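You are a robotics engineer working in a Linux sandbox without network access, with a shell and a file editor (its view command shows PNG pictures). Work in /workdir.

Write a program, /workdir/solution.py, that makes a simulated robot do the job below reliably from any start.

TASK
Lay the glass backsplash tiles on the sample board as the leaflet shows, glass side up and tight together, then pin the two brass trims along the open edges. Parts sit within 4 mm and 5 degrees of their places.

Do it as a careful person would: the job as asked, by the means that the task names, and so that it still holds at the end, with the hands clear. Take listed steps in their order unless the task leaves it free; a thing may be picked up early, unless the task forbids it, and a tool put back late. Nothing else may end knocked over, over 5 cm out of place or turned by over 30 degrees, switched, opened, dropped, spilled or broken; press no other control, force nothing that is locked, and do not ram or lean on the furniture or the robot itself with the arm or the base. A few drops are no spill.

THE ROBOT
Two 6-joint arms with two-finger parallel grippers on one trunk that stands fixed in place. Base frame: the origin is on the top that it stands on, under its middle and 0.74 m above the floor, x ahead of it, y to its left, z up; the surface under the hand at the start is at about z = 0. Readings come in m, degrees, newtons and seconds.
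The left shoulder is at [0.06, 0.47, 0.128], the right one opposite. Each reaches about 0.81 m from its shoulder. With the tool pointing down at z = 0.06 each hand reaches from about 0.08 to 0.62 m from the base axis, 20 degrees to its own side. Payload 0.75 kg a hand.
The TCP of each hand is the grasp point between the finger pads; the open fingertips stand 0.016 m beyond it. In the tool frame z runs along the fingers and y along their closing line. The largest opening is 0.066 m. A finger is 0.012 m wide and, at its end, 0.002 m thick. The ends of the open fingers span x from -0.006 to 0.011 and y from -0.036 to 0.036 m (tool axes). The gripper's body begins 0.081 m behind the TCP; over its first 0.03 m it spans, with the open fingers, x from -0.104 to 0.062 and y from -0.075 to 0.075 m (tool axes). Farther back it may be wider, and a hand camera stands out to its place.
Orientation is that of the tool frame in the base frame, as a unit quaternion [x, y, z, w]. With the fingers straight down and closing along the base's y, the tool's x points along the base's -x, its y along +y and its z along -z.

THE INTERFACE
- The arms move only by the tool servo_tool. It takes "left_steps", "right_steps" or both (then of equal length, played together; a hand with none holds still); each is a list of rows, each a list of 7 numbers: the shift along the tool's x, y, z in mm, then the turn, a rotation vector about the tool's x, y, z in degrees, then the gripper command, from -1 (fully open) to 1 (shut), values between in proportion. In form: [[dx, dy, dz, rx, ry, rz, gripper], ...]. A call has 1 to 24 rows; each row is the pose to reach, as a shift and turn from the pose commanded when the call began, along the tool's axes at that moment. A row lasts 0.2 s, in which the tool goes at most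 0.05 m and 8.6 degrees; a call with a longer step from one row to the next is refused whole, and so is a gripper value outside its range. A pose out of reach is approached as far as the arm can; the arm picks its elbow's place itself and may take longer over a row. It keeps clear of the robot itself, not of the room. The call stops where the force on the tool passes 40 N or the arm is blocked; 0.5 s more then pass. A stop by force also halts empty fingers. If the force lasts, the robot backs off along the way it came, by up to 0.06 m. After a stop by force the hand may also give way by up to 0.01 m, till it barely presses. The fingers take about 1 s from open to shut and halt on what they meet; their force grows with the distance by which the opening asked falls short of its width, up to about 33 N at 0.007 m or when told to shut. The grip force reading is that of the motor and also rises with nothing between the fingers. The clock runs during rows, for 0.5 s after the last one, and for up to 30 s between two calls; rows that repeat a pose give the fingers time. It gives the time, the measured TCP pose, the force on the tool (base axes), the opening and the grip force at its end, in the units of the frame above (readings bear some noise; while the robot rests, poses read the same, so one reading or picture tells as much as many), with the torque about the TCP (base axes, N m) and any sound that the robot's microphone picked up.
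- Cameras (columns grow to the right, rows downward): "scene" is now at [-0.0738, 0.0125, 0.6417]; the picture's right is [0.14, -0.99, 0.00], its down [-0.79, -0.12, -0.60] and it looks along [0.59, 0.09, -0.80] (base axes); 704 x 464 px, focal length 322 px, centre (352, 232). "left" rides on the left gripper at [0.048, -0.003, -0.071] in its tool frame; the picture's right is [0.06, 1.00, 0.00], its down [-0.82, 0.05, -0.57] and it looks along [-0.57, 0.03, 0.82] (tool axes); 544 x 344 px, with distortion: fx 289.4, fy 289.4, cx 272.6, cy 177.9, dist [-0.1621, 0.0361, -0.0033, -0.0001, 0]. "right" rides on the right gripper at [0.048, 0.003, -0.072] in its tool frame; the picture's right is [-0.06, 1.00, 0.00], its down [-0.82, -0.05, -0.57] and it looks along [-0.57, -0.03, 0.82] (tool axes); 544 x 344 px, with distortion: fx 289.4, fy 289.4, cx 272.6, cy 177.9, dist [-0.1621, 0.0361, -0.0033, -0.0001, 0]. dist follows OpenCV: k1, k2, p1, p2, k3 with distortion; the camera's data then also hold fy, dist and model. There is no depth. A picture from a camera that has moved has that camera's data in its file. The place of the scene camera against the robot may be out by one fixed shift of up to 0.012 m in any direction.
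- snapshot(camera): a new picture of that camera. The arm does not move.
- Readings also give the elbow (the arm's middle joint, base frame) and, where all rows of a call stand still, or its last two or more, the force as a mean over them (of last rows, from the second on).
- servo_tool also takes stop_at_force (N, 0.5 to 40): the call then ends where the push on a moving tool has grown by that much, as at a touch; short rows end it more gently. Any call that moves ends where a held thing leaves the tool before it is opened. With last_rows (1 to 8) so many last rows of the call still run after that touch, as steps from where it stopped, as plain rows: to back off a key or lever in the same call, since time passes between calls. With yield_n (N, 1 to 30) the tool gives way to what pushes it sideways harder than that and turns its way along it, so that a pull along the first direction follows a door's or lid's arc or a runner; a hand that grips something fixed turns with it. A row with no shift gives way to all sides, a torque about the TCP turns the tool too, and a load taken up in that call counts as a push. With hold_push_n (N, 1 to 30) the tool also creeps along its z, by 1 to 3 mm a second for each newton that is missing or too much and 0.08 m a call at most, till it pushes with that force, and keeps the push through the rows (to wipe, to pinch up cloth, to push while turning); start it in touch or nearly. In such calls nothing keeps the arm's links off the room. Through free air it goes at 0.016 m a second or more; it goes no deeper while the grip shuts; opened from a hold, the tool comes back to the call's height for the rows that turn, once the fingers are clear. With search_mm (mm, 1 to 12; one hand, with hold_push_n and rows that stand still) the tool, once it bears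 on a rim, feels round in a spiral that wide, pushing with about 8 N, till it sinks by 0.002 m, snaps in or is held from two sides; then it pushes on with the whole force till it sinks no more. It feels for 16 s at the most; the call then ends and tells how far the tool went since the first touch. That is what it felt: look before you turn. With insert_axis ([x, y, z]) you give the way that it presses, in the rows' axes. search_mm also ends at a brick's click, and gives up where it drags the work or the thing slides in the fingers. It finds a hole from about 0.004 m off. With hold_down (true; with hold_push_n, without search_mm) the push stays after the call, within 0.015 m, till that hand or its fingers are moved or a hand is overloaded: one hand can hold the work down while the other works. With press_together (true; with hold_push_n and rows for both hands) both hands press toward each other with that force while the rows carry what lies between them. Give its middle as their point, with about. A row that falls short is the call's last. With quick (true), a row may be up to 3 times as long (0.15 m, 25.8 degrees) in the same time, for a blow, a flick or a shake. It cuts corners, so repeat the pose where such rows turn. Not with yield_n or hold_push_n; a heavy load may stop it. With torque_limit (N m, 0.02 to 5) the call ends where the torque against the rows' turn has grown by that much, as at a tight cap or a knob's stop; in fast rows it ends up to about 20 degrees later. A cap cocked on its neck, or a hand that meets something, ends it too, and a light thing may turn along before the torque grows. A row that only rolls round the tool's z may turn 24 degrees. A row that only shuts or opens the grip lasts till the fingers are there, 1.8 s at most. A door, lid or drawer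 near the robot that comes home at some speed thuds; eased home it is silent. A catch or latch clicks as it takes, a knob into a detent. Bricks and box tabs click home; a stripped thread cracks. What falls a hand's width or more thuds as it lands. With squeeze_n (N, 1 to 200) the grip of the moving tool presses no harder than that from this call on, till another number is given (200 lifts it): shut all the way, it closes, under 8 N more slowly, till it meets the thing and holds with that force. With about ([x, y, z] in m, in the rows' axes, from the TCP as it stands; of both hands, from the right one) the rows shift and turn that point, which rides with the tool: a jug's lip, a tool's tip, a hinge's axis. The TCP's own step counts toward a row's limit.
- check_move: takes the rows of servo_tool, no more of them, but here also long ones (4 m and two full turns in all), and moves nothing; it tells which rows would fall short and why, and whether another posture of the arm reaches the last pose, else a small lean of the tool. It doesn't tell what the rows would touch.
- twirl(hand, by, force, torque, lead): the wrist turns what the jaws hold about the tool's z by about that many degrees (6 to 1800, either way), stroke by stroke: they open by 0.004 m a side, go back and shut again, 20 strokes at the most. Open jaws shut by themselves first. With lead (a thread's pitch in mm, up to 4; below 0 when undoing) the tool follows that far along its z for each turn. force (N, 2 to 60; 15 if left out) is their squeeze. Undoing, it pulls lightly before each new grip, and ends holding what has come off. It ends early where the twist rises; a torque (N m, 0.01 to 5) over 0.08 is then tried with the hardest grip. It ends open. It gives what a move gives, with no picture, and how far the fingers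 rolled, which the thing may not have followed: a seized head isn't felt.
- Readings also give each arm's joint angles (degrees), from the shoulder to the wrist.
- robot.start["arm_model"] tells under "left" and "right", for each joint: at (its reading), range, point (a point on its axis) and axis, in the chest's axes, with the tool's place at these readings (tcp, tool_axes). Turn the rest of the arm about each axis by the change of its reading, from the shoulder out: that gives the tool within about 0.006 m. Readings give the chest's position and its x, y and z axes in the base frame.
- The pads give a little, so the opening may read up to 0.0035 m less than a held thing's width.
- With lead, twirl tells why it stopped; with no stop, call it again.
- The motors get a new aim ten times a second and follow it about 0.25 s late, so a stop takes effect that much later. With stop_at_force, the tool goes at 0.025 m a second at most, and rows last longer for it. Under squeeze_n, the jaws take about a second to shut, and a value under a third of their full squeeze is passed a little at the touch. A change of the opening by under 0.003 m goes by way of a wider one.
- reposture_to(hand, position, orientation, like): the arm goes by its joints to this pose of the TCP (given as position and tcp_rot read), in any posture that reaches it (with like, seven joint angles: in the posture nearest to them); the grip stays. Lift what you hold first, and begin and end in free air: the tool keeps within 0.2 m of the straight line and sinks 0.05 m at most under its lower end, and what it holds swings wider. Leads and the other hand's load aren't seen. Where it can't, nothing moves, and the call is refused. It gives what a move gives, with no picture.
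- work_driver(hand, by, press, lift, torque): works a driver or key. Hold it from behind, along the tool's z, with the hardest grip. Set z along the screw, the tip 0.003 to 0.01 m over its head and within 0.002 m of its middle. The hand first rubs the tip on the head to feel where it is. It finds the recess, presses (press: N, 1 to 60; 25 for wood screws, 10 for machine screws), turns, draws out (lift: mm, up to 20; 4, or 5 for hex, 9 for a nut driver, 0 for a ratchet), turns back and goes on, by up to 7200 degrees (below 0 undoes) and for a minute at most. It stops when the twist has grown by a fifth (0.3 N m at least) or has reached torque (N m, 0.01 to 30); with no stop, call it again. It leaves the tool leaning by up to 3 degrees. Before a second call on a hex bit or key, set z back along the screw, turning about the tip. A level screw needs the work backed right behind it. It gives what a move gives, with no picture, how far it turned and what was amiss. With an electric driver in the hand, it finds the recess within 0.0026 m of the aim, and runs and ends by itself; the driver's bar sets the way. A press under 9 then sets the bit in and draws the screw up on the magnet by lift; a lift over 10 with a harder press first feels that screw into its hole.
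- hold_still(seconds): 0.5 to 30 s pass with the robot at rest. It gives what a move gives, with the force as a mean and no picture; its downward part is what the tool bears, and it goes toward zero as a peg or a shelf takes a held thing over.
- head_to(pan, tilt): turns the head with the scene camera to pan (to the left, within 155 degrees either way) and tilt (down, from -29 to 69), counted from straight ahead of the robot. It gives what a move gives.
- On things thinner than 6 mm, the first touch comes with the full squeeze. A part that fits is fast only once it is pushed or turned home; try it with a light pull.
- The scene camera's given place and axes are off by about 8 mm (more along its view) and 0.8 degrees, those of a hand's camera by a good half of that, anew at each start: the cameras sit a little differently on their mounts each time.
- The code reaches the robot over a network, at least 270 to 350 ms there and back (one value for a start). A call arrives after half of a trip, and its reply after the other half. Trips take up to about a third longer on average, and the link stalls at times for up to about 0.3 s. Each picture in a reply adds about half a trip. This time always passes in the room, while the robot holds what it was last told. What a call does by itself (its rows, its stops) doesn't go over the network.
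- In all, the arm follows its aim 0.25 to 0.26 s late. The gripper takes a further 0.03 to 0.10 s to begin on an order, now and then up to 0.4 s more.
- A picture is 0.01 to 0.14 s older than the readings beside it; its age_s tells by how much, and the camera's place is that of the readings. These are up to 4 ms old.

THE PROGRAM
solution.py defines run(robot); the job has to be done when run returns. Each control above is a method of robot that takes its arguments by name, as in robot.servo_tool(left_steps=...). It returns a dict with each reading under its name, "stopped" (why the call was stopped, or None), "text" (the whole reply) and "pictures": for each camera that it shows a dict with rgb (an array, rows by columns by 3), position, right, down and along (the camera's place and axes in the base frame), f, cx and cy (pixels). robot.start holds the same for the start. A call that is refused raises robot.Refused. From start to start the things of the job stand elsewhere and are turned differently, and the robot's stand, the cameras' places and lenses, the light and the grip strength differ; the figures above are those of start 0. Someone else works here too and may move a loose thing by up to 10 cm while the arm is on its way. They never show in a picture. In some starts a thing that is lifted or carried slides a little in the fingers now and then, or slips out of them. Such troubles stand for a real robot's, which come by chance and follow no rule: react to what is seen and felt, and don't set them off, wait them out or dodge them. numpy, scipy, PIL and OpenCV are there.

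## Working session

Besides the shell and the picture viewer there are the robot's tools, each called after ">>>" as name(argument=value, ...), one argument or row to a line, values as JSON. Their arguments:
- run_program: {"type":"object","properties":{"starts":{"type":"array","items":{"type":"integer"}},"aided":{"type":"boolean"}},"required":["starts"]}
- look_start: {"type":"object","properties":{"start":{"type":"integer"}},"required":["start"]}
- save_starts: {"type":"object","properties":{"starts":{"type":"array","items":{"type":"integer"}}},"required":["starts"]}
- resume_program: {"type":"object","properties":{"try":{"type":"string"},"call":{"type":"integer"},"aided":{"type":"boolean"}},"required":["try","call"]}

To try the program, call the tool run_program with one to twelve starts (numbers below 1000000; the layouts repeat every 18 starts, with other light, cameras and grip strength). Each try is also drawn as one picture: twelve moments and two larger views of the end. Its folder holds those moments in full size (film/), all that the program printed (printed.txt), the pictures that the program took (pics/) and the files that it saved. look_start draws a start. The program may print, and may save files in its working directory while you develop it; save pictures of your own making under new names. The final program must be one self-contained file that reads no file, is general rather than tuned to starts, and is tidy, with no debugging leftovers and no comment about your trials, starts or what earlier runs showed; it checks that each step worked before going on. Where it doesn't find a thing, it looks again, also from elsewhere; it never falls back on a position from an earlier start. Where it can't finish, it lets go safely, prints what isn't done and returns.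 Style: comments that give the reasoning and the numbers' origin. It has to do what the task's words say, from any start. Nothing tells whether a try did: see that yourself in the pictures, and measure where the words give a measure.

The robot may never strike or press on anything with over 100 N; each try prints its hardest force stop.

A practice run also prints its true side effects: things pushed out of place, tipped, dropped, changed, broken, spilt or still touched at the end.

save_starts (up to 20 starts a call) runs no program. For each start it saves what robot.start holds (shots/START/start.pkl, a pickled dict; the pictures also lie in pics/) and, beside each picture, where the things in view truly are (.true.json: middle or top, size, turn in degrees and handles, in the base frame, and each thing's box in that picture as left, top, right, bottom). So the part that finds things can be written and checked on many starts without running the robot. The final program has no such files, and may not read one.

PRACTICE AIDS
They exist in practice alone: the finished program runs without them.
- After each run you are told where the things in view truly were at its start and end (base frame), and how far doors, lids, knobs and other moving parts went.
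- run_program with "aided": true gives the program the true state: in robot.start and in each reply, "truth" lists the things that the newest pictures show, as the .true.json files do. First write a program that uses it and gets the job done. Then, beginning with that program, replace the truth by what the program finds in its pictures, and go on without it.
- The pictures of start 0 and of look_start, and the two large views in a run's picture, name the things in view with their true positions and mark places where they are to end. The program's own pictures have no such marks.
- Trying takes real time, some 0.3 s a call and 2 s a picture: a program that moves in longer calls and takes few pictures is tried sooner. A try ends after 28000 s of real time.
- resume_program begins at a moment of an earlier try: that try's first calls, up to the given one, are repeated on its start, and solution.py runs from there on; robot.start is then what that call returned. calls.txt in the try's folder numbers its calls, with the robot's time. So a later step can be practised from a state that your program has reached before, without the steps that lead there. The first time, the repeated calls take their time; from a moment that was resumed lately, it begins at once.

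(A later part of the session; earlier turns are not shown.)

```bash
cd /workdir && cat src/p6_bench.py src/p7_job.py
```

```text
# ---------------------------------------------------------------------------
# Getting about the bench and looking at it
# ---------------------------------------------------------------------------

BOARD_SLACK, PART_SLACK = spread(4, 4, 3, 1, 1, 2), spread(8, 8, 4, 2, 2, 5)
# Views of the board from well spread postures show all six joint offsets:
# facing (from the line shoulder to board, degrees), lean (degrees), height.
CALIBRATION_VIEWS = [(0, -15, 0.2), (60, 0, 0.14), (110, -15, 0.13), (0, 25, 0.1), (-50, 0, 0.14), (-90, -15, 0.15)]
# Points that each hand looks at in a search, y counted to its own side; the trays' usual places first.
SEARCH_POINTS = [[(0.3, 0.3), (0.44, 0.3), (0.44, 0.46), (0.3, 0.48), (0.2, 0.44)],
                 [(0.3, 0.58), (0.46, 0.6), (0.56, 0.46), (0.52, 0.24), (0.38, 0.16), (0.22, 0.2), (0.16, 0.06)],
                 [(0.2, 0.36), (0.37, 0.38), (0.37, 0.53), (0.5, 0.38), (0.5, 0.14), (0.3, 0.1), (0.16, 0.15)]]


class Bench:
    """The arms, and what is known of the things before them."""

    def __init__(self, robot):
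        self.arms = [Arm(robot, side) for side in SIDES]
        self.room = Room()
        self.board = None
        self.laid, self.loose = [], []
        self.parked = set()

    # Moving

    def go(self, arm, goal, *further, alone=True):
        """Travels to a pose over the parts, once the other arm is out of the way."""
        for other in self.arms:
            if alone and other is not arm and other.side not in self.parked:
                self.park(other)
        self.parked.discard(arm.side)
        if arm.hand[2, 3] < LOWEST_HOVER - 10 * MM:
            arm.move((shift(z=LOWEST_HOVER - arm.hand[2, 3]) @ arm.hand, CAREFUL_STEP))
        carried = np.zeros((0, 3))
        if arm.load:
            carried = apply(arm.load.hold, box_corners(part_box(arm.load.kind)))
        try:
            arm.move(*self.room.route(arm, goal, carried), *further)
        except Trouble:
            if not arm.load:
                self.room.snags.append(goal)
            raise
        if arm.load and not arm.holding:
            raise Trouble(f"the {arm.load.kind.name} slipped out of the {arm.side} hand")

    def park(self, arm):
        self.go(arm, hand_pose(0.29, -0.47 * SIDES[arm.side], 0.15, 0), alone=False)
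        self.parked.add(arm.side)

    def effort(self, arm, hand):
        """A cost for getting an arm to a pose, on the scale of Room.strain."""
        joints = arm.solve(hand)
        if joints is None:
            return math.inf
        return np.abs(joints - arm.joints).max() / (70 * DEG) + (arm.side in self.parked) * 1.5

    # Looking

    def views(self, target, height, facings=np.arange(0, 360, 30) * DEG, leans=(-15, 0, 15, 28)):
        """Vantages on a point as (arm, hand): the handiest first, then from other sides."""
        options = []
        for arm, facing, lean in itertools.product(self.arms, facings, leans):
            hand = vantage(target, height, facing, lean * DEG)
            cost = self.room.strain(arm, hand) + self.effort(arm, hand) + (lean / 30) ** 2 + 3 * bool(arm.load)
            if cost < 15:
                options.append((cost, facing, arm, hand))
        used = []
        for _, facing, arm, hand in sorted(options, key=lambda option: option[0]):
            if all(abs(wrap(facing - other)) > 50 * DEG for other in used):
                used.append(facing)
                yield arm, hand

    def look(self, arm, hand):
        if not arm.load:
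            arm.opening = FULL_GAP
        self.go(arm, hand)
        return arm.picture()

    def covers(self, picture=None, arm=None):
        """The loose parts, and the one in the hand, as things that may hide others."""
        covers = [(part_box(part.kind), part.pose) for part in self.loose]
        if arm and arm.load:
            covers.append((part_box(arm.load.kind), picture.hand @ arm.load.hold))
        return covers

    def obstacles(self, part):
        """What may be in the way of fingers that take a part, as (box, pose)."""
        boxes = RAILS + [slot_box(slot) for slot in self.laid]
        if box_distance(SLAB, (inverse(self.board.pose) @ part.pose)[:3, 3] * (1, 1, 0)) > 0:
            boxes.append(SLAB)
        return ([(box, self.board.pose) for box in boxes]
                + [(part_box(other.kind), other.pose) for other in self.loose if other is not part])

    def follow_board(self, arm, picture):
        return self.board.follow(picture, board_shape(self.laid), BOARD_SLACK, self.covers(picture, arm))

    def locate_board(self):
        """Finds the board anew, for it lies loose and may have been moved."""
        middle = np.array([0.33, 0.06, BOARD_TOP]) if self.board is None else self.board.pose[:3, 3]
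        for aside in ((0, 0), (-0.09, 0), (0, -0.1), (0, 0.1)):
            for arm, hand in itertools.islice(self.views(middle + (*aside, 0), 0.17), 3):
                picture = self.look(arm, hand)
                fit = find_board(picture, board_shape(self.laid), self.covers(picture, arm), self.board and self.board.pose)
                if fit:
                    if self.board is None or apply(fit.pose, box_corners(SLAB))[:, 0].max() > self.room.leaflet[0]:
                        self.room.put_leaflet_behind(fit.pose)
                    self.board = Thing(fit.pose, fit.covariance, picture.hand)
                    return
        raise Trouble("the sample board wasn't found")

    def calibrate(self):
        """Finds the cameras' mounts, the board and the joints' offsets."""
        for arm in self.arms:
            arm.opening = FULL_GAP
            self.park(arm)
            for facing in (40, -40, 90):
                if find_mount(arm):
                    break
                self.go(arm, hand_pose(*arm.hand[:3, 3], facing * DEG), alone=False)
        self.locate_board()
        calibration = Calibration()
        for arm in self.arms:
            learned = 0
            for count, (facing, lean, height) in enumerate(CALIBRATION_VIEWS * 2):
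                if count >= len(CALIBRATION_VIEWS) and learned >= 5:
                    break
                middle = self.board.pose[:3, 3]
                out = (middle - shoulder(arm.side)) * (1, 1, 0)
                facing = math.atan2(out[1], out[0]) - SIDES[arm.side] * facing * DEG
                # If the board's middle is out of reach, a nearer part of it will do.
                hands = (vantage(middle - back * out, height + 0.02 * (count >= len(CALIBRATION_VIEWS)), facing, lean * DEG)
                         for back in np.arange(0, 0.35, 0.02))
                hand = next((hand for hand in hands if self.room.strain(arm, hand) < 3.5), None)
                fit = None if hand is None else find_board(self.look(arm, hand), board_shape(), near=self.board.pose)
                if fit and calibration.learn(arm, fit):
                    learned += 1
                    self.board = Thing(calibration.board(), LEFT_OVER)
                    for each, offsets in zip(self.arms, calibration.state[:12].reshape(2, 6)):
                        each.offsets = offsets.copy()
            if learned < 3:
                raise Trouble(f"the {arm.side} hand saw too little of the board to work by")

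    def is_fixed(self, picture, kind, pose):
        """Whether what looks like a loose part is a rail, a laid part or a drawing on the leaflet."""
        boxes = RAILS + [slot_box(slot) for slot in self.laid]
        middle, eye = apply(inverse(self.board.pose), [pose[:3, 3], picture.camera[:3, 3]])
        # A part's height is unsure, so follow the line of sight to where it would lie on the board.
        middle += (eye - middle) * (kind.size[2] / 2 - middle[2]) / (eye[2] - middle[2])
        margin = 8 * MM if kind in TRIM_KINDS else 2 * MM
        return (any(box.colour == kind.colour and box_distance(box, middle) < margin for box in boxes)
                and (kind in TRIM_KINDS or abs(math.sin(2 * heading(inverse(self.board.pose) @ pose))) < 0.15)
                or self.room.intrusion(pose[None, :3, 3]) > 0.03)

    def scan(self, picture, tilt=3):
        """Adds the parts in a picture to the loose ones. Of two sightings in one place, the better stays."""
        self.room.find_left_wall(picture)
        voted = []
        for kind in dict.fromkeys(slot.kind for slot in self.open_slots()):
            for fit, seen in sighted_parts(picture, kind, 4 + sum(slot.kind.colour == kind.colour for slot in self.laid), tilt):
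                if self.is_fixed(picture, kind, fit.pose):
                    continue
                part = Part(kind, fit.pose, fit.covariance, picture.hand, (seen.whole, fit.support * min(1, fit.seen / 250)))
                rivals = [other for other in self.loose if part.overlaps(other)]
                part.votes = next((other.votes for other in rivals if other.kind.size == kind.size), {})
                best = max(rivals + [part], key=lambda each: each.rank)
                self.loose = [other for other in self.loose if other not in rivals] + [best]
                if best.votes is part.votes:
                    best.vote({} if any(votes is best.votes for votes in voted) else seen.shades)
                    voted.append(best.votes)

    def open_slots(self):
        return [slot for slot in sum(ROWS, []) + TRIMS if not any(slot is done for done in self.laid)]

    def stock(self, kind):
        """The loose parts of a kind; those seen only in part count while there are no others."""
        parts = [part for part in self.loose if part.kind == kind]
        return [part for part in parts if part.rank[0]] or parts

    def search(self, enough, rounds=SEARCH_POINTS):
        """Looks over the table till enough() holds."""
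        for points, arm in itertools.product(rounds, self.arms):
            for x, y in points:
                if enough():
                    return
                target = np.array([x, -SIDES[arm.side] * y, 0.024])
                out = target - shoulder(arm.side)
                hands = (vantage(target, 0.18, math.atan2(out[1], out[0]), lean * DEG) for lean in (-15, -5, 5, 15))
                hand = next((hand for hand in hands if self.room.strain(arm, hand) < 3.5), None)
                if hand is not None:
                    self.scan(self.look(arm, hand))

    def survey(self):
        self.search(lambda: False, SEARCH_POINTS[:1])

    def look_for(self, kind, place):
        """Searches around the place where a part went missing. It may have fallen, and moved others."""
        def reach(part):
            return np.linalg.norm(part.pose[:2, 3] - place[:2])

        others = [part for part in self.loose if part.kind == kind and reach(part) > 0.02]
        self.loose = [part for part in self.loose if reach(part) > 0.12]
        if np.linalg.norm(place[:2] - self.board.pose[:2, 3]) < 0.35:
            self.locate_board()
        for arm, hand in itertools.islice(self.views(np.r_[place[:2], 0.024], 0.16, leans=(-15, 0, 15)), 4):
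            self.scan(self.look(arm, hand), tilt=9)
            new = [part for part in self.stock(kind) if all(distance(part.pose, other.pose) > 0.015 for other in others)]
            if new:
                min(new, key=reach).astray = True
                if new[0].rank[0]:
                    return


# ---------------------------------------------------------------------------
# Handling parts
# ---------------------------------------------------------------------------

SLIDE_STEP = 3.5 * MM
RELAY_COST = 4.0


class Missing(Trouble):
    """A part isn't where it was taken to be."""

    def __init__(self, kind, place):
        super().__init__(f"the {kind.name} is no longer at {np.round(place, 3)}")
        self.kind, self.place = kind, place


class Handler(Bench):
    """Picks parts up and gets them into the hand that can reach their place."""

    def arm(self, side):
        return self.arms[list(SIDES).index(side)]

    def grips_at(self, slot):
        return grips(self.room, self.arms, slot.kind, self.board.pose @ slot.place, crosswise=False)

    def relay(self, slot, first):
        """The best place to set a part down for the other hand: cost, first grip and pose on the board."""
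        last, best = self.grips_at(slot), (math.inf, None, None)
        among = [grip for each in (first, last) for grip in sorted(each, key=lambda grip: each[grip][0])[:8]]
        for extra, place in resting_places(slot.kind, self.laid):
            middle = grips(self.room, self.arms, slot.kind, self.board.pose @ place, among=among)
            cost, grip = cheapest(first, middle)
            cost += RELAY_COST + extra + cheapest(middle, last)[0]
            if cost < best[0]:
                best = cost, grip, inverse(self.board.pose) @ middle[grip][1]
        return best

    def fetch(self, slot):
        """Gets a part for a slot in hand. Returns the arm and the slot's place, turned to suit the grip."""
        for _ in range(6):
            self.search(lambda: self.stock(slot.kind))
            last = self.grips_at(slot)
            # A part that has gone astray may lie on others or in the way, so it goes first.
            parts = [part for part in self.stock(slot.kind) if part.astray] or self.stock(slot.kind)
            choices = [(part, grips(self.room, self.arms, slot.kind, part.pose, obstacles=self.obstacles(part))) for part in parts]
            if not choices:
                raise Trouble(f"no {slot.kind.name} was found")
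            plans = [(*cheapest(first, last), None, part, first) for part, first in choices]
            if min(plan[0] for plan in plans) > RELAY_COST + 2:
                plans += [(*self.relay(slot, first), part, first) for part, first in choices if first]
            cost, grip, resting, part, first = min(plans, key=lambda plan: plan[0])
            if cost == math.inf:
                self.loose.remove(part)
                raise Trouble(f"no hand can bring the {slot.kind.name} to its place")
            arm, part.pose = self.arm(grip.side), first[grip][1]
            if self.pick(arm, part, grip_pose(slot.kind, grip.lean, grip.along)):
                if resting is None:
                    return arm, inverse(self.board.pose) @ last[grip][1]
                self.set_down(arm, resting)
        raise Trouble(f"the {slot.kind.name} didn't get into the right hand")

    def pick(self, arm, part, grip):
        """Takes a part up. False, with nothing touched, if a close look calls for another plan."""
        kind, shape = part.kind, part_shape(part.kind)
        planned = finger_play(self.obstacles(part), kind, part.pose, grip)
        for _ in range(3):
            picture = self.look(arm, above(part.pose @ grip))
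            if not part.follow(picture, shape, PART_SLACK):
                raise Missing(kind, part.pose[:3, 3])
            if distance(arm.hand, above(part.pose @ grip)) < 12 * MM:
                break
        seen = looks(picture, kind, part.pose)
        if max(seen.shades.values()) < 0.15 or (seen.runs_on and part.rank[0]):
            raise Missing(kind, part.pose[:3, 3])
        part.vote(seen.shades)
        play = finger_play(self.obstacles(part), kind, part.pose, grip)
        if part.kind != kind or (planned and not play) or arm.solve(part.pose @ grip, SAFE_LEEWAY / 2) is None:
            return False
        # A last look from just over the part takes out the error that the way down has brought.
        arm.opening = np.abs(grip[:3, 1]) @ kind.size + max(play, FINGER_PLAYS[-1])
        arm.move(part.pose @ shift(z=kind.size[2] + 6 * MM) @ grip)
        if not part.follow(arm.picture(), shape, spread(2, 1)):
            raise Missing(kind, part.pose[:3, 3])
        self.descend(arm, part.pose @ grip)
        hand = arm.hand
        arm.move(0.0, pressing=True)
        self.loose.remove(part)
        arm.load = Load(part, hand)
        if not arm.holding:
            self.room.snags.append(hand)
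            raise Trouble(f"the fingers shut to {arm.gap / MM:.0f} mm on the {kind.name}")
        arm.move((above(hand), CAREFUL_STEP))
        return True

    def descend(self, arm, goal):
        """Brings the fingertips the last bit down, and makes sure that they got there."""
        for _ in range(3):
            arm.move((goal, CAREFUL_STEP), pressing=True)
            miss = arm.hand[:3, 3] - goal[:3, 3]
            if miss[2] > 4.5 * MM or (miss[2] < 1.2 * MM and np.linalg.norm(miss[:2]) < 2.5 * MM):
                break
        if miss[2] > 3.5 * MM:
            self.room.snags.append(goal)
            raise Trouble(f"the {arm.side} fingers came down on something")

    def hover(self, arm, place):
        """Brings the held part over a place on the board, and sees how the two lie to each other."""
        for _ in range(3):
            picture = self.look(arm, above(self.board.pose @ place @ inverse(arm.load.hold)))
            arm.load.follow(picture)
            if self.follow_board(arm, picture):
                return
            before = self.board.pose
            self.locate_board()
            # With the board unmoved, it was only this view that showed too little of it.
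            if np.linalg.norm(apply(before, place[:3, 3]) - apply(self.board.pose, place[:3, 3])) < 6 * MM:
                return self.go(arm, above(self.board.pose @ place @ inverse(arm.load.hold)))
        raise Trouble("the board keeps moving")

    def lower(self, arm, place):
        """Lowers the held part till it rests at a place on the board."""
        goal = self.board.pose @ shift(z=-1.5 * MM) @ place @ inverse(arm.load.hold)
        arm.move(shift(z=24 * MM) @ goal, (goal, CAREFUL_STEP), pressing=True)
        # The soft joints may have left it hanging.
        gap = arm.hand[2, 3] - goal[2, 3]
        if gap > 2 * MM:
            arm.move((shift(z=-1 * MM) @ goal, SLIDE_STEP), pressing=True)
        if not arm.holding:
            raise Trouble(f"the {arm.load.kind.name} slipped out of the {arm.side} hand")

    def let_go(self, arm, play):
        """Opens by play and rises. Returns the part, which is loose again."""
        part, hand = arm.load.part, arm.hand
        part.pose, part.covariance, part.seen_from = hand @ arm.load.hold, spread(1.5, 1), None
        opening, arm.load, part.astray = arm.load.width + play, None, True
        self.loose.append(part)
        arm.move(opening, (above(hand), CAREFUL_STEP))
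        return part

    def set_down(self, arm, place):
        self.hover(arm, place)
        self.lower(arm, place)
        self.let_go(arm, 12 * MM)


# ---------------------------------------------------------------------------
# Laying the tiles
# ---------------------------------------------------------------------------

UP, LEFT = np.array([0.0, 1, 0]), np.array([-1.0, 0, 0])
# A tile is set down this far out from its place: clear of its neighbour for all
# the hand's error, and with room for a finger between it and the row above.
SET_DOWN_OFFSET = np.array([9, -14, 0]) * MM
# A push aims this far past the place, for the hand's error, and adds a force
# that moves three tiles but not the board. A little of it holds the tile in its corner.
OVERSHOOT, PUSH_FORCE, CORNER_FORCE = 1.5 * MM, 3.0, 0.8
TIGHT, NEAR_ENOUGH = 1.1 * MM, 3 * MM


class Tiler(Handler):

    def lay_tile(self, slot):
        arm, place = self.fetch(slot)
        self.hover(arm, shift(*SET_DOWN_OFFSET) @ place)
        self.lower(arm, shift(*SET_DOWN_OFFSET) @ place)
        against = shift(-OVERSHOOT, SET_DOWN_OFFSET[1], -0.5 * MM) @ place
        arm.move((self.board.pose @ against @ inverse(arm.load.hold), SLIDE_STEP), force=self.board.pose[:3, :3] @ LEFT * PUSH_FORCE)
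        # At ease again, the fingers won't jerk the tile as they open.
        arm.move((arm.hand, SLIDE_STEP), pressing=True)
        part = self.let_go(arm, 6 * MM)
        self.push(slot, UP, -SET_DOWN_OFFSET[1])
        self.loose.remove(part)
        self.laid.append(slot)

    def push(self, slot, direction, gap):
        """Pushes a tile that lies gap short of its place home with both fingertips."""
        edge = (slot.place[:3, 3] - direction * slot.kind.size / 2) * (1, 1, 0)
        aside = UP + LEFT - direction

        def at(hand, back):
            return self.board.pose @ shift(*(edge - back * direction)) @ hand

        start = gap + PUSH_RUN_UP
        cost, arm, hand = min(((extra + self.room.strain(arm, at(hand, start), at(hand, 0), above(at(hand, start)), above(at(hand, 0)))
                                + self.effort(arm, at(hand, start)), arm, hand)
                               for arm in self.arms for extra, hand in pushing_poses(direction)), key=lambda option: option[0])
        if cost == math.inf:
            raise Trouble(f"no hand reaches behind the {slot.kind.name}")
        if not self.follow_board(arm, self.look(arm, above(at(hand, start)))):
            self.locate_board()
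            self.go(arm, above(at(hand, start)))
        # The fingers widen upward, so they stay 14 mm inside the tile's corners and thus off the rails.
        arm.opening = np.clip(np.abs(aside) @ slot.kind.size - 28 * MM, 7 * MM, 50 * MM)
        arm.move(shift(z=15 * MM) @ at(hand, start))
        self.descend(arm, at(hand, start))
        arm.move((at(hand, -OVERSHOOT), SLIDE_STEP), force=self.board.pose[:3, :3] @ (PUSH_FORCE * direction + CORNER_FORCE * aside))
        arm.move((at(hand, 6 * MM), SLIDE_STEP), (above(at(hand, 6 * MM)), CAREFUL_STEP))

    def inspect(self, slot):
        """How a laid part lies to its place, as a step in the board's axes; None if it isn't seen there."""
        others = [other for other in self.laid if other is not slot]
        for attempt in range(2):
            middle = apply(self.board.pose, slot.place[:3, 3])
            for arm, hand in itertools.islice(self.views(middle, 0.125), 2):
                picture = self.look(arm, hand)
                if self.board.follow(picture, board_shape(self.laid, with_tiles=False), BOARD_SLACK, self.covers()):
                    fit = refit(picture, laid_shape(slot, others), self.board.pose @ slot.place,
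                                spread(2, 2, 0.3, 0.2, 0.2, 1), spread(6, 6, 0, 0, 0, 5))
                    if fit:
                        step = to_step(inverse(self.board.pose @ slot.place) @ fit.pose)
                        return np.kron(np.eye(2), slot.place[:3, :3]) @ step
            if attempt == 0:
                self.locate_board()
        return None

    def tighten(self, slot):
        """Checks a laid tile, and pushes it again while one of its corners stands out."""
        for pushes in range(4):
            error = self.inspect(slot)
            if error is None or abs(error[5]) > 12 * DEG:
                self.laid = [other for other in self.laid if other is not slot]
                raise Missing(slot.kind, apply(self.board.pose, slot.place[:3, 3]))
            gap, direction = max(((-error[:3] @ direction + abs(error[5]) * side / 4, direction)
                                  for direction, side in zip((UP, LEFT), slot.kind.size)), key=lambda option: option[0])
            if gap < TIGHT + pushes * 0.4 * MM or pushes == 3:
                break
            self.push(slot, direction, gap)
        if gap > NEAR_ENOUGH:
            raise Trouble(f"the {slot.kind.name} stays {gap / MM:.0f} mm from its place")
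```

```bash
cd /workdir && cat src/p8_trim.py src/p9_run.py src/debug.py dev/x_trim1.py dev/x_exam.py dev/ttrim.py dev/show.py; cat build.sh; cat dev/ed.py dev/t.py
```

```text
# ---------------------------------------------------------------------------
# Pinning the trims
# ---------------------------------------------------------------------------

# In a trim's slot, x points to its stop and y to the tiles. It is stood on its pins short of both.
STAND_OFF = np.array([-12 * MM, -4.5 * MM, PIN_LENGTH])
# Fingers this far apart, with their tips this high over the board, keep a
# standing trim upright within 7 degrees, let it fall freely, and clear the tiles.
CAGE_GAP, CAGE_HEIGHT = 13.3 * MM, 11 * MM
SWEEP = np.array([(8, 4), (8, -3), (8, 2), (8, 0)]) * MM
LIGHT_SQUEEZE, FULL_SQUEEZE = 3, 200
CREEP_STEP = 1.2 * MM


class Trimmer(Tiler):

    def examine(self, part):
        """Looks at a trim from across it. Only with both ends in view can its length and height be told."""
        self.loose.remove(part)
        middle, across = part.pose[:3, 3], heading(part.pose) + np.array([90, -90, 60, -120, 120, -60]) * DEG
        for arm, hand in itertools.islice(self.views(middle, 0.17, across, leans=(-15, 0, 15)), 3):
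            picture = self.look(arm, hand)
            self.scan(picture, tilt=4)
            for other in self.loose:
                if other.seen_from is picture.hand and other.kind in TRIM_KINDS and other.rank[0] and other.overlaps(part):
                    other.pins_known = True
                    return

    def examine_trims(self, kind):
        while not any(part.pins_known for part in self.stock(kind)):
            def unknown():
                return [part for part in self.loose if not part.pins_known]
            self.search(unknown)
            if not unknown():
                raise Trouble(f"no {kind.name} was found")
            self.examine(max(unknown(), key=lambda part: (part.kind == kind, part.rank)))

    def insert(self, arm, slot, place):
        """Gets the pins of the held trim into their holes, which leave only 0.6 mm of play."""
        grip = inverse(slot.place) @ place
        standing = slot.place @ shift(*STAND_OFF) @ grip
        self.hover(arm, standing)
        self.lower(arm, standing)
        grip = grip @ inverse(arm.load.hold)
        grip[2, 3] = CAGE_HEIGHT - slot.kind.size[2] / 2 + TIP_HALF_WIDTH * abs(grip[2, 0])

        def at(x, y):
            return self.board.pose @ slot.place @ shift(x, y) @ grip

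        arm.move(CAGE_GAP, (at(*STAND_OFF[:2]), SLIDE_STEP), pressing=True)
        self.probe('caged', arm, slot, at)
        arm.move(0.0, (at(6 * MM, STAND_OFF[1]), SLIDE_STEP), pressing=True, squeeze_n=LIGHT_SQUEEZE)
        self.follow_board(arm, arm.picture())
        self.probe('butted', arm, slot, at)
        arm.move(CAGE_GAP, pressing=True, squeeze_n=FULL_SQUEEZE)
        for point in SWEEP:
            arm.move((at(*point), CREEP_STEP), pressing=True)
            self.probe('sweep', arm, slot, at)


# ---------------------------------------------------------------------------
# The job
# ---------------------------------------------------------------------------

class Job(Trimmer):

    def recover(self, trouble):
        """After a trouble: empties the hands safely and finds what went astray."""
        missing = [(trouble.kind, trouble.place)] if isinstance(trouble, Missing) else []
        for arm in self.arms:
            if arm.holding:
                places = [(extra + self.room.strain(arm, hand, above(hand)), place)
                          for extra, spot in resting_places(arm.load.kind, self.laid) for turned in same_looks(GREEN)
                          for place in [spot @ turned] for hand in [self.board.pose @ place @ inverse(arm.load.hold)]]
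                self.set_down(arm, min(places, key=lambda option: option[0])[1])
            elif arm.load:
                missing.append((arm.load.kind, arm.hand[:3, 3]))
                arm.move(arm.load.width + FINGER_PLAYS[0])
                arm.load = None
        for kind, place in missing:
            self.look_for(kind, place)

    def insist(self, step, *arguments):
        """Tries a step till it works, five times at the most."""
        trouble = None
        for _ in range(5):
            try:
                if trouble:
                    self.recover(trouble)
                return step(*arguments)
            except Trouble as new:
                trouble = new
                print(f"Trouble: {trouble}")
        raise trouble

    def tile(self, slot, ends_row):
        if any(slot is other for other in self.open_slots()):
            self.lay_tile(slot)
        self.tighten(slot)
        if ends_row:
            self.push(slot, LEFT, NEAR_ENOUGH)
            self.tighten(slot)

    def work(self):
        self.insist(self.calibrate)
        self.insist(self.survey)
        for row in ROWS:
            for slot in row:
                self.insist(self.tile, slot, slot is row[-1])


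def run(robot):
    job = Job(robot)
    try:
        job.work()
    except Trouble as trouble:
        print(f"Not done, because {trouble}:", ", ".join(slot.kind.name for slot in job.open_slots()))
    for arm in job.arms:
        job.park(arm)


# ---- development hooks (not in the final program) ----
import pickle as _pk, time as _tm, traceback as _tb, os as _os, glob as _gl
LOG = dict(pics=[], fits=[], calls=[], notes=[], saves=[])
_U = np.array([1e3] * 3 + [1 / DEG] * 3)
np.set_printoptions(precision=1, suppress=True, linewidth=200)
_T = dict(t=0.0, n=0)
_FN = _tb.extract_stack()[-1].filename
def _where():
    return '>'.join(f.name for f in _tb.extract_stack()[:-2] if f.name[0] not in '_<' and f.name not in ('run', 'work', 'insist', 'call') and f.filename == _FN)
MAX_CALLS, MAX_CPU = 1100, 900
class _Spy:
    def __init__(s, r): s._r = r; s.start = r.start; s.Refused = r.Refused
    def __getattr__(s, name):
        f = getattr(s._r, name)
        def call(**k):
            _T['own'] = _T.get('own', 0) + 1
            if _T['own'] > MAX_CALLS or _tm.process_time() > MAX_CPU: raise RuntimeError('watchdog')
            r = f(**k); _T['n'] += 1
            _T['t'] = r.get('time_s', _T['t'])
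            if r.get('truth'): _T['truth'] = r['truth']
            LOG['calls'].append(dict(n=_T['n'], name=name, args=k, where=_where(), reply={a: b for a, b in r.items() if a not in ('pictures', 'truth')}))
            if r.get('stopped'): note('[stopped: %s]' % r['stopped'][:160])
            return r
        return call
_pic0 = Arm.picture
def _pic(self):
    p = _pic0(self); p.index = len(LOG['pics'])
    d = dict(p.data); d['rgb'] = cv2.imencode('.png', d['rgb'])[1]
    j = _T.get('job')
    LOG['pics'].append(dict(data=d, mount=self.mount, hand=p.hand, gap=p.gap, side=self.side, n=_T['n'], t=_T['t'], where=_where(), offsets=self.offsets.copy(), truth=_T.get('truth'),
        laid=len(j.laid) if j else 0, board=j and j.board and j.board.pose, hold=self.load and self.load.hold))
    return p
Arm.picture = _pic
_fit0 = fit_shape
def fit_shape(picture, shape, guess, covariance, covers=()):
    f = _fit0(picture, shape, guess, covariance, covers)
    try: px = Outline(picture, shape, f.pose, covers).pixels.astype(np.float16)
    except Exception: px = np.zeros((0, 2))
    LOG['fits'].append(dict(pic=getattr(picture, 'index', -1), where=_where(), guess=guess, prior=covariance, fit=tuple(f), px=px, camera=picture.camera,
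        boxes=[tuple(b) for b in shape.boxes], plain=[tuple(b) for b in shape.plain], edges=[tuple(e) for e in shape.fixed_edges], covers=[(tuple(b), p) for b, p in covers]))
    return f
def note(*a):
    LOG['notes'].append('%d t=%.0f p%d ' % (_T['n'], _T['t'], len(LOG['pics']) - 1) + ' '.join(str(x) for x in a))
_print = print
def print(*a, **k): note('PRINT', *a); _print('t=%.0f' % _T['t'], *[str(x)[:170] for x in a], **k)
def _wrap(cls, name, after):
    f = getattr(cls, name, None)
    if f is None: return
    def _w(self, *a, **k):
        r = f(self, *a, **k)
        try: x = after(self, r, *a, **k)
        except Exception as e: x = ('hook failed', e)
        if x is not None: note(name, *x)
        return r
    _w.__name__ = name; setattr(cls, name, _w)
def _stock(j): return [' | '.join('%s%s %s' % (p.kind.name[:11], '' if p.rank[0] else '?', np.round(p.pose[:3, 3] * 1e3).astype(int)) for p in j.loose)]
def _plain(j):
    return dict(arms=[dict(offsets=a.offsets, mount=a.mount, command=a.command, command_known=a.command_known, opening=a.opening,
                           load=a.load and dict(kind=a.load.kind.name, hold=a.load.hold, width=a.load.width)) for a in j.arms], leaflet=j.room.leaflet, wall=j.room.left_wall, parked=set(j.parked),
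                board=dict(j.board.__dict__), laid=[i for i, s in enumerate(sum(ROWS, []) + TRIMS) if any(s is o for o in j.laid)],
                loose=[{**p.__dict__, 'kind': p.kind.name, 'votes': dict(p.votes)} for p in j.loose], n=_T['n'], t=_T['t'])
def _save(j, tag):
    LOG['saves'].append({**_plain(j), 'tag': tag}); return ['SAVE', tag]
def _restore(j, s):
    K = {k.name: k for k in TILE_KINDS + TRIM_KINDS}
    for a, d in zip(j.arms, s['arms']):
        a.__dict__.update(d)
        if d['load']:
            a.load = Load.__new__(Load); a.load.__dict__.update(d['load']); a.load.kind = K[d['load']['kind']]
            a.load.part = Part(a.load.kind, a.hand @ a.load.hold, LEFT_OVER); a.load.part.pins_known = True; a.load.part.votes = {a.load.kind.colour: 1.0}
    j.room.leaflet, j.parked = s['leaflet'], set(s['parked']); j.room.left_wall = s.get('wall', 0.63); j.board = Thing(None, None); j.board.__dict__.update(s['board'])
    j.laid = [(sum(ROWS, []) + TRIMS)[i] for i in s['laid']]
    for d in s['loose']:
        p = Part(K[d['kind']], d['pose'], d['covariance']); p.__dict__.update({**d, 'kind': p.kind}); j.loose.append(p)
    _T['n'], _T['t'] = s['n'], s['t']
_wrap(Job, 'calibrate', lambda j, r: [np.r_[j.arms[0].offsets, j.arms[1].offsets] / DEG, to_step(j.board.pose) * _U])
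_wrap(Job, 'survey', lambda j, r: ['wall %.3f' % j.room.left_wall] + _stock(j))
_wrap(Job, 'look_for', lambda j, r, *a: _stock(j))
_wrap(Job, 'locate_board', lambda j, r: [to_step(j.board.pose) * _U])
_wrap(Job, 'follow_board', lambda j, r, *a: None if r else ['FAILED'])
_wrap(Load, 'follow', lambda l, r, *a: None if r else ['in hand FAILED'])
_wrap(Job, 'pick', lambda j, r, a, p, g: [r, a.side, p.kind.name, np.round(p.pose[:3, 3] * 1e3), 'lean %.0f gap %.1f' % (math.atan2(g[0, 2], -g[2, 2]) / DEG, a.gap * 1e3)])
_wrap(Job, 'lower', lambda j, r, a, p: [to_step(inverse(p) @ inverse(j.board.pose) @ a.hand @ a.load.hold) * _U])
_wrap(Job, 'set_down', lambda j, r, a, p: [to_step(p) * _U])
_wrap(Job, 'push', lambda j, r, s, d, g: [s.kind.name, d, '%.1f' % (g * 1e3)])
_wrap(Job, 'inspect', lambda j, r, s, *a: [s.kind.name, None if r is None else r * _U])
_wrap(Job, 'insist', lambda j, r, step, *a: _save(j, step.__name__ + ' ' + (a[0].kind.name if a else '')))
_init0 = Job.__init__
def _init(self, robot):
    _init0(self, robot); _T['job'] = self
    if robot.start.get('time_s', 0) > 5:
        # resumed: take the state that an earlier try saved at this very moment
        for f in sorted(_gl.glob('/workdir/runs/*/saves.pkl'), reverse=True):
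            for s in _pk.load(open(f, 'rb'))[::-1]:
                if abs(s['t'] - robot.start['time_s']) < 0.04 * s['t'] + 5 and np.allclose(s['at'], robot.start['left_position'] + robot.start['right_position'], atol=0.0025):
                    _restore(self, s); self.calibrate = self.survey = lambda: None; _print('restored', f, s['tag']); return
        raise RuntimeError('no saved state at %s' % robot.start['time_s'])
Job.__init__ = _init
_save0 = _save
def _save(j, tag):
    r = _save0(j, tag); c = [c['reply'] for c in LOG['calls'] if 'left_position' in c['reply']]
    if c: LOG['saves'][-1]['at'] = list(c[-1]['left_position']) + list(c[-1]['right_position'])
    else: LOG['saves'].pop()
    return r
_run = run
def run(robot):
    try: _run(_Spy(robot))
    except Exception: _print(_tb.format_exc()[-1200:])
    finally:
        _print('calls', _T['n'], 'pics', len(LOG['pics']), 'sim s', _T['t'], 'cpu', round(_tm.process_time()))
        _pk.dump(LOG, open('log.pkl', 'wb')); _pk.dump(LOG['saves'], open('saves.pkl', 'wb')); open('notes.txt', 'w').write('\n'.join(LOG['notes']) + '\n')
_play0 = Arm.play
def _play(self, rows, **o):
    before = self.joints - self.offsets; r = _play0(self, rows, **o)
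    q = [backward(self.side, p @ TCP_TO_HAND) for p, _ in rows]
    LOG.setdefault('plays', []).append(dict(n=_T['n'], side=self.side, where=_where(), before=before, rows=q, after=self.joints - self.offsets, stopped=r, load=bool(self.load), command=self.command, reading=self.reading))
    return r
_play.__name__ = '_play'; Arm.play = _play
def _truth(j, slot):
    T = {t['name']: t for t in _T['truth']}
    t, b = T.get(slot.kind.name), T.get('sample board')
    if not t or not b: return 'no truth'
    B = shift(*b['centre'][:2], BOARD_TOP) @ turn(2, b['yaw'] * DEG)
    r = inverse(B @ slot.place) @ shift(*t['centre']) @ turn(2, t['yaw'] * DEG)
    return 'TRUE %s z%.0f y%.0f t%s B%s' % (r[:2, 3] * 1e3, t['centre'][2] * 1e3 - 23, (heading(r) / DEG + 90) % 180 - 90, t['tilt'], [round(v * 1e3) for v in b['centre'][:2]])
def _probe(self, tag, arm, slot, at):
    arm.picture(); d = (self.board.pose @ slot.place)[:3, :3].T @ (arm.hand[:3, 3] - at(0, 0)[:3, 3]) * 1e3
    note('   ', tag, d, 'gap %.1f' % (arm.gap * 1e3), _truth(self, slot))
Job.probe = _probe
def _work(self):
    for slot in TRIMS:
        self.examine_trims(slot.kind); arm, place = self.fetch(slot)
        for k in range(N_TRIALS):
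            self.insert(arm, slot, place)
            lean = math.atan2(inverse(arm.load.hold)[0, 2], -inverse(arm.load.hold)[2, 2])
            part = self.let_go(arm, 12 * MM); arm.picture(); res = _truth(self, slot); print(slot.kind.name[:5], arm.side, res)
            if k == N_TRIALS - 1: break
            z = float(res.split(' z')[1].split()[0]) * MM
            pose = self.board.pose @ shift(z=z) @ place; grip = grip_pose(slot.kind, lean) @ shift(z=-3.5 * MM + z / 3)
            arm.move(pose @ shift(z=15 * MM) @ grip); arm.move((pose @ grip, CAREFUL_STEP), pressing=True)
            hand = arm.hand; arm.move(0.0, pressing=True); part.pose = pose; self.loose.remove(part); arm.load = Load(part, hand)
            arm.move((above(hand), SLIDE_STEP))
        self.loose.remove(part); self.laid.append(slot)
Job.work = _work
N_TRIALS = 4
def _work(self):
    self.insist(self.calibrate)
    self.search(lambda: False, [SEARCH_POINTS[0]]) if False else None
    arms = self.arms; self.arms = arms[1:] + arms[:1]
    for x, y in SEARCH_POINTS[0]:
        arm = arms[1]; target = np.array([x, -y, 0.024]); out = target - shoulder('right')
        hand = next((h for h in (vantage(target, 0.18, math.atan2(out[1], out[0]), lean * DEG) for lean in (-15, -5, 5, 15)) if self.room.strain(arm, h) < 3.5), None)
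        self.scan(self.look(arm, hand))
    note('stock', _stock(self))
    for kind in TRIM_KINDS:
        try: self.examine_trims(kind)
        except Trouble as t: print(t)
    T = [p for p in self.loose if p.kind in TRIM_KINDS]
    print(*['%s%s %s' % (p.kind.name[:5], '' if p.pins_known else '?', to_step(p.pose) * _U) for p in T])
    for p in T:
        # extra views for developing the pin test
        for height, leans in ((0.11, (15, 28)), (0.14, (-15, 0))):
            for arm, hand in itertools.islice(self.views(p.pose[:3, 3], height, heading(p.pose) + np.array([90, -90]) * DEG, leans), 2): self.look(arm, hand)
    self.arms = arms
Job.work = _work
exec(open('/workdir/dev/t.py').read())
rng=np.random.default_rng(0)
for r in (21,27,24,34,23):
    L=newlog('020_start%d'%r);T={}
    for p in L['pics']:
        for t in p['truth'] or []: T[t['name']]=t
    for i in range(-8,0):
        pic=getpic(L,i);c=pic.camera;ray=pic.hand[:3,:3]@(-.35,0,1);aim=c[:3,3]+ray*(.02-c[2,3])/ray[2]
        kind=min(TRIM_KINDS,key=lambda k:np.linalg.norm(T[k.name]['centre']-aim));t=T[kind.name]
        true=truepose(t,t['centre'][2]+(-.0045 if t['tilt']>90 else .0045));out=[];t0=time.time()
        for k in range(5):
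            g=true@to_pose(rng.normal(size=6)*[25,6,9,0,0,2]/U)
            m,l,e=trace_bar(pic,g);f=e and measure_trim(pic,m,l)
            out.append((f[0]==kind,f[1].support,to_step(inverse(true)@f[1].pose)*U,pin_signs(pic,f[0],f[1].pose)) if f else (round(l*1e3),e))
        ok=[o for o in out if len(o)==4 and o[0]]
        with np.printoptions(precision=0):
          print(r,i,kind.name[:5],'tilt',t['tilt'],len(ok),[o[:2] for o in out if not(len(o)==4 and o[0])],*(('%.2f'%min(o[1] for o in ok),np.mean([o[2] for o in ok],0),np.ptp([o[2] for o in ok],axis=0)[:3],np.min([o[3] for o in ok],0),np.max([o[3] for o in ok],0)) if ok else ()))
print(time.time()-t0)
# show.py RUN i,j,k|a:b|RUN2/i [cols] [scale] [nodots]: pictures of a dev run with the last fits drawn
import sys,pickle,cv2,numpy as np,glob
sys.path.insert(0,'/workdir/dev')
from view import sheet
def load(r): return pickle.load(open(sorted(glob.glob('/workdir/runs/*'+r))[-1]+'/log.pkl','rb'))
L=load(sys.argv[1]);idx=[]
for part in sys.argv[2].split(','):
    if '/' in part: r,part=part.split('/');L=load(r)
    if ':' in part: a,b=part.split(':');idx+=[(L,i) for i in range(int(a),min(int(b),len(L['pics'])))]
    else: idx.append((L,int(part)))
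cols=int(sys.argv[3]) if len(sys.argv)>3 else 3;s=float(sys.argv[4]) if len(sys.argv)>4 else 1
ims=[];labs=[]
for L,i in idx:
    p=L['pics'][i];im=np.ascontiguousarray(cv2.imdecode(p['data']['rgb'],1)[::-1,::-1,::-1]);H,W=im.shape[:2]
    if s!=1: im=cv2.resize(im,None,fx=s,fy=s,interpolation=cv2.INTER_CUBIC if s>1 else cv2.INTER_AREA)
    F=[f for f in L['fits'] if f['pic']==i%len(L['pics'])]
    if len(sys.argv)<=5:
        for f in F:
            if f['fit'][2]<0.5 and len(F)>6: continue
            for u in f['px'].astype(float): cv2.circle(im,tuple(np.round(((np.array([W,H])-1-u+.5)*s-.5)*16).astype(int)),int(10*max(s,1)**.5),(0,0,255) if f['fit'][2]>.72 else (255,0,255),-1,cv2.LINE_AA,4)
    ims.append(im);labs.append('%d %s %s'%(i,p['where'].split('>')[-1][:14],' '.join('%.2f'%f['fit'][2] for f in F[:5])))
sheet(ims,cols,'a.png',labs)
#!/bin/bash
# build.sh [extra files...]: concatenates the parts into solution.py
cd /workdir; cat src/p?_*.py "$@" > solution.py; python3 -m py_compile solution.py && wc -l solution.py
def sub(f,a,b):
    s=open('/workdir/src/'+f).read()
    assert s.count(a)==1,(f,s.count(a),a[:70])
    open('/workdir/src/'+f,'w').write(s.replace(a,b))
def between(f,a,b,new):
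    "replaces from the start of a up to (not including) b; b=None: to the end"
    s=open('/workdir/src/'+f).read()
    assert s.count(a)==1,(f,s.count(a),a[:70])
    i=s.index(a);j=len(s) if b is None else s.index(b,i+1)
    open('/workdir/src/'+f,'w').write(s[:i]+new+s[j:])
# common test imports: the real sources + loaders
import glob,pickle,json,time,sys,os
for f in sorted(glob.glob('/workdir/src/p?_*.py')): exec(compile(open(f).read(),f,'exec'))
sys.path.insert(0,'/workdir/dev')
from view import sheet
np.set_printoptions(precision=2,suppress=True,linewidth=200)
U=np.array([1e3]*3+[1/DEG]*3)
def old(run):
    L=pickle.load(open(f'/workdir/runs/{run}/log.pkl','rb'));out=[];last=L[0];th={};hist=[]
    for d in L:
        if 'left_position' in d: last=d;hist.append(d)
        for t in d.get('truth',[]) or []:
            key=t['name']
            if key.endswith('tile') or 'strip' in key: key=key+str(t['centre'])
            th[key]=t
        for c,p in d.get('pictures',{}).items():
            if c!='scene': out.append(dict(h=c,p=p,r=last,th=dict(th),tag=d['tag'],hist=list(hist[-6:])))
    return out
def readhand(h,p): return frame(np.array([p['right'],p['down'],p['along']]).T,p['position'])@inverse(given_mount(h))
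def upim(pic,s=1):
    im=np.ascontiguousarray(pic.data['rgb'][::-1,::-1,::-1]);return cv2.resize(im,None,fx=s,fy=s,interpolation=cv2.INTER_CUBIC) if s!=1 else im
def dots(im,pic,shape,pose,col=(0,0,255),s=1,covers=()):
    o=Outline(pic,shape,pose,covers)
    for u in o.pixels: cv2.circle(im,tuple(np.round(((pic.size-1-u+.5)*s-.5)*16).astype(int)),12 if s==1 else 20,col,-1,cv2.LINE_AA,4)
    return im
def classim(pic):
    cols=dict(grey=(128,128,128),wood=(40,80,130),tray=(110,70,30),green=(0,255,0),teal=(200,200,0),blue=(255,0,0),white=(255,255,255),yellow=(0,230,255))
    im=sum(pic.colours[k][...,None]*np.array(c) for k,c in cols.items())*pic.free[...,None]
    return np.ascontiguousarray(np.clip(im,0,255).astype(np.uint8)[::-1,::-1])
def truepose(t,z=None): return shift(*t['centre'][:2],t['centre'][2] if z is None else z)@turn(2,t['yaw']*DEG)
def findmount(h,p,gap):
    mount=given_mount(h);pic=Picture(p,mount,np.eye(4),gap);pic.free[4:-4,4:-4]=1
    cov=adjoint(mount)@spread(4,4,5.5,.3,.3,.3)@adjoint(mount).T
    f=fit_shape(pic,finger_shape(gap),np.eye(4),cov);return inverse(f.pose)@mount,f
def newlog(run): return pickle.load(open(sorted(glob.glob('/workdir/runs/*'+run))[-1]+'/log.pkl','rb'))
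def getpic(L,i):
    p=L['pics'][i];d=dict(p['data']);d['rgb']=cv2.imdecode(d['rgb'],1);pic=Picture(d,p['mount'],p['hand'],p['gap']);pic.index=i;return pic
def bundle(items,build,p0,names,iters=4,prior=3.0):
    "items: [pic,pose,covers]; build(params mm)->Shape with a fixed edge layout"
    p=np.array(p0,float)
    for it in range(iters):
        A=np.eye(len(p))/prior**2;b=-(p-p0)/prior**2;rs=[]
        for item in items:
            pic,pose,covers=item;sh=build(p);f=fit_shape(pic,sh,pose,spread(2,1),covers);item[1]=f.pose
            if f.support<.7: continue
            o=Outline(pic,sh,f.pose,covers);st,off=o.strengths(4);best=(st*np.exp(-.5*(off/1.5)**2)).argmax(1);i=np.arange(len(best));st,miss=st[i,best],off[i,best]
            w=st/(1+(miss/.7)**2)**2/.35**2*np.minimum(1,4/np.bincount(o.which)[o.which]);J=[]
            for k in range(len(p)):
                q=p.copy();q[k]+=.002;o2=Outline(pic,build(q),f.pose,covers)
                J.append(np.sum((o2.pixels-o.pixels)*o.outward,1)/.002 if len(o2.pixels)==len(o.pixels) else 0*miss)
            J=np.array(J).T;J[np.abs(J)>20]=0;J=np.c_[J,np.ones(len(J))][:,:len(p)];S=o.slopes;N=np.linalg.inv(S.T@(S*w[:,None])+np.linalg.inv(spread(5,2)));K=J.T@(S*w[:,None])
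            A+=J.T@(J*w[:,None])-K@N@K.T;b+=J.T@(w*miss)-K@N@(S.T@(w*miss));rs.append(f.support)
        p+=np.linalg.solve(A,b);print(it,len(rs),'support %.3f'%np.mean(rs))
    print(' '.join('%s=%.2f(%.2f)'%x for x in zip(names,p,np.sqrt(np.diag(np.linalg.inv(A))))));return p
```

```bash
cd /workdir && ls runs | tail -30; ls shots; cat dev/lay.py; export OMP_NUM_THREADS=1; python3 dev/lay.py 2>&1 | head -60
```

```text
007_start4
008_start29
008_start4
009_start4
010_start4
011_start4
012_start0
012_start10
012_start15
012_start2
012_start3
012_start6
013_start10
013_start15
014_start0
014_start10
014_start15
014_start2
014_start3
015_start3
016_start3
017_start0
018_start0
019_start0
020_start21
020_start23
020_start24
020_start27
020_start32
020_start34
0
1
10
11
12
13
14
15
16
17
2
3
4
5
6
7
8
9
import json,glob
def things(s):
    out=[]
    for f in sorted(glob.glob(f'/workdir/shots/{s}/pics/*.true.json')):
        for t in json.load(open(f))['things']:
            if not any(o['name']==t['name'] and o['centre']==t['centre'] for o in out): out.append(t)
    return out
if __name__=='__main__':
    for s in range(18):
        th=things(s);L=[]
        for n,k in (('sample board','B'),('tile board','TL'),('trim board','TR'),('long brass trim','LT'),('short brass trim','ST')):
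            for t in th:
                if t['name']==n: L.append(f"{k}({t['centre'][0]*1000:.0f},{t['centre'][1]*1000:.0f},{t['centre'][2]*1000:.0f};{t['yaw']:.0f}"+(f";t{t['tilt']}" if t['tilt'] else '')+")")
        print(s,len(th),' '.join(L))
0 16 B(367,111,17;-79) TL(492,530,11;-88) TR(388,-207,15;-88) LT(345,-397,12;174) ST(339,-294,26;-23)
1 13 B(313,116,17;-94) TL(356,502,11;-77) TR(285,-192,15;-92) LT(226,-336,12;-179) ST(283,-242,28;-2)
2 16 B(386,12,17;-91) TL(417,388,11;-79) TR(348,-311,15;-95) LT(339,-410,28;-5)
3 16 B(315,76,17;-166) TL(347,394,11;-93) TR(384,-258,15;-96) LT(333,-417,12;-2;t180) ST(271,-303,21;162;t4)
4 16 B(302,61,17;-98) TL(363,465,11;-81) TR(239,-251,15;-91) LT(237,-351,28;-1) ST(238,-435,12;-19)
5 16 B(350,96,17;-86) TL(386,497,11;-100) TR(315,-266,15;-95) LT(156,-139,12;76) ST(310,-316,28;-5)
6 16 B(379,70,17;-6) TL(379,440,11;-100) TR(346,-290,15;-89) LT(385,-459,19;145;t4) ST(347,-340,28;1)
7 16 B(305,76,17;9) TL(435,420,11;-93) TR(338,-240,15;-88) LT(280,-405,19;-29;t4) ST(352,-311,26;-178)
8 16 B(330,-65,17;-90) TL(319,320,11;-105) TR(338,-381,15;-92) LT(268,-514,19;25;t4) ST(336,-431,28;-2)
9 16 B(344,1,17;175) TL(328,304,11;-79) TR(309,-294,15;-89) LT(340,-448,12;6;t180) ST(310,-344,28;1)
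10 14 B(409,51,17;-86) TL(425,444,11;-88) TR(370,-255,15;-90) LT(195,-130,12;74) ST(302,-393,12;-5)
11 16 B(322,55,17;-85) TL(368,432,11;-79) TR(372,-274,15;-92) LT(311,-433,19;-30;t4) ST(371,-324,28;-2)
12 15 B(302,107,17;-4) TL(353,400,11;-85) TR(335,-262,15;-93) LT(375,-435,19;-144;t4) ST(332,-312,28;-3)
13 15 B(288,45,17;88) TL(337,435,11;-96) TR(321,-281,15;-81) LT(336,-380,28;9) ST(342,-461,12;153)
14 16 B(251,63,17;-166) TL(441,414,11;-92) TR(332,-262,15;-78) LT(353,-360,28;12) ST(343,-311,28;12)
15 16 B(371,106,17;90) TR(389,-242,15;-94) LT(408,-414,14;-160;t3) ST(386,-291,28;-4)
16 16 B(347,159,17;-86) TL(322,491,11;-99) LT(170,-29,12;-86) ST(242,-255,20;29;t6)
17 16 B(310,61,17;-16) TL(432,445,11;-95) TR(359,-288,15;-99) LT(384,-443,19;-154;t4) ST(351,-337,28;-9)
```

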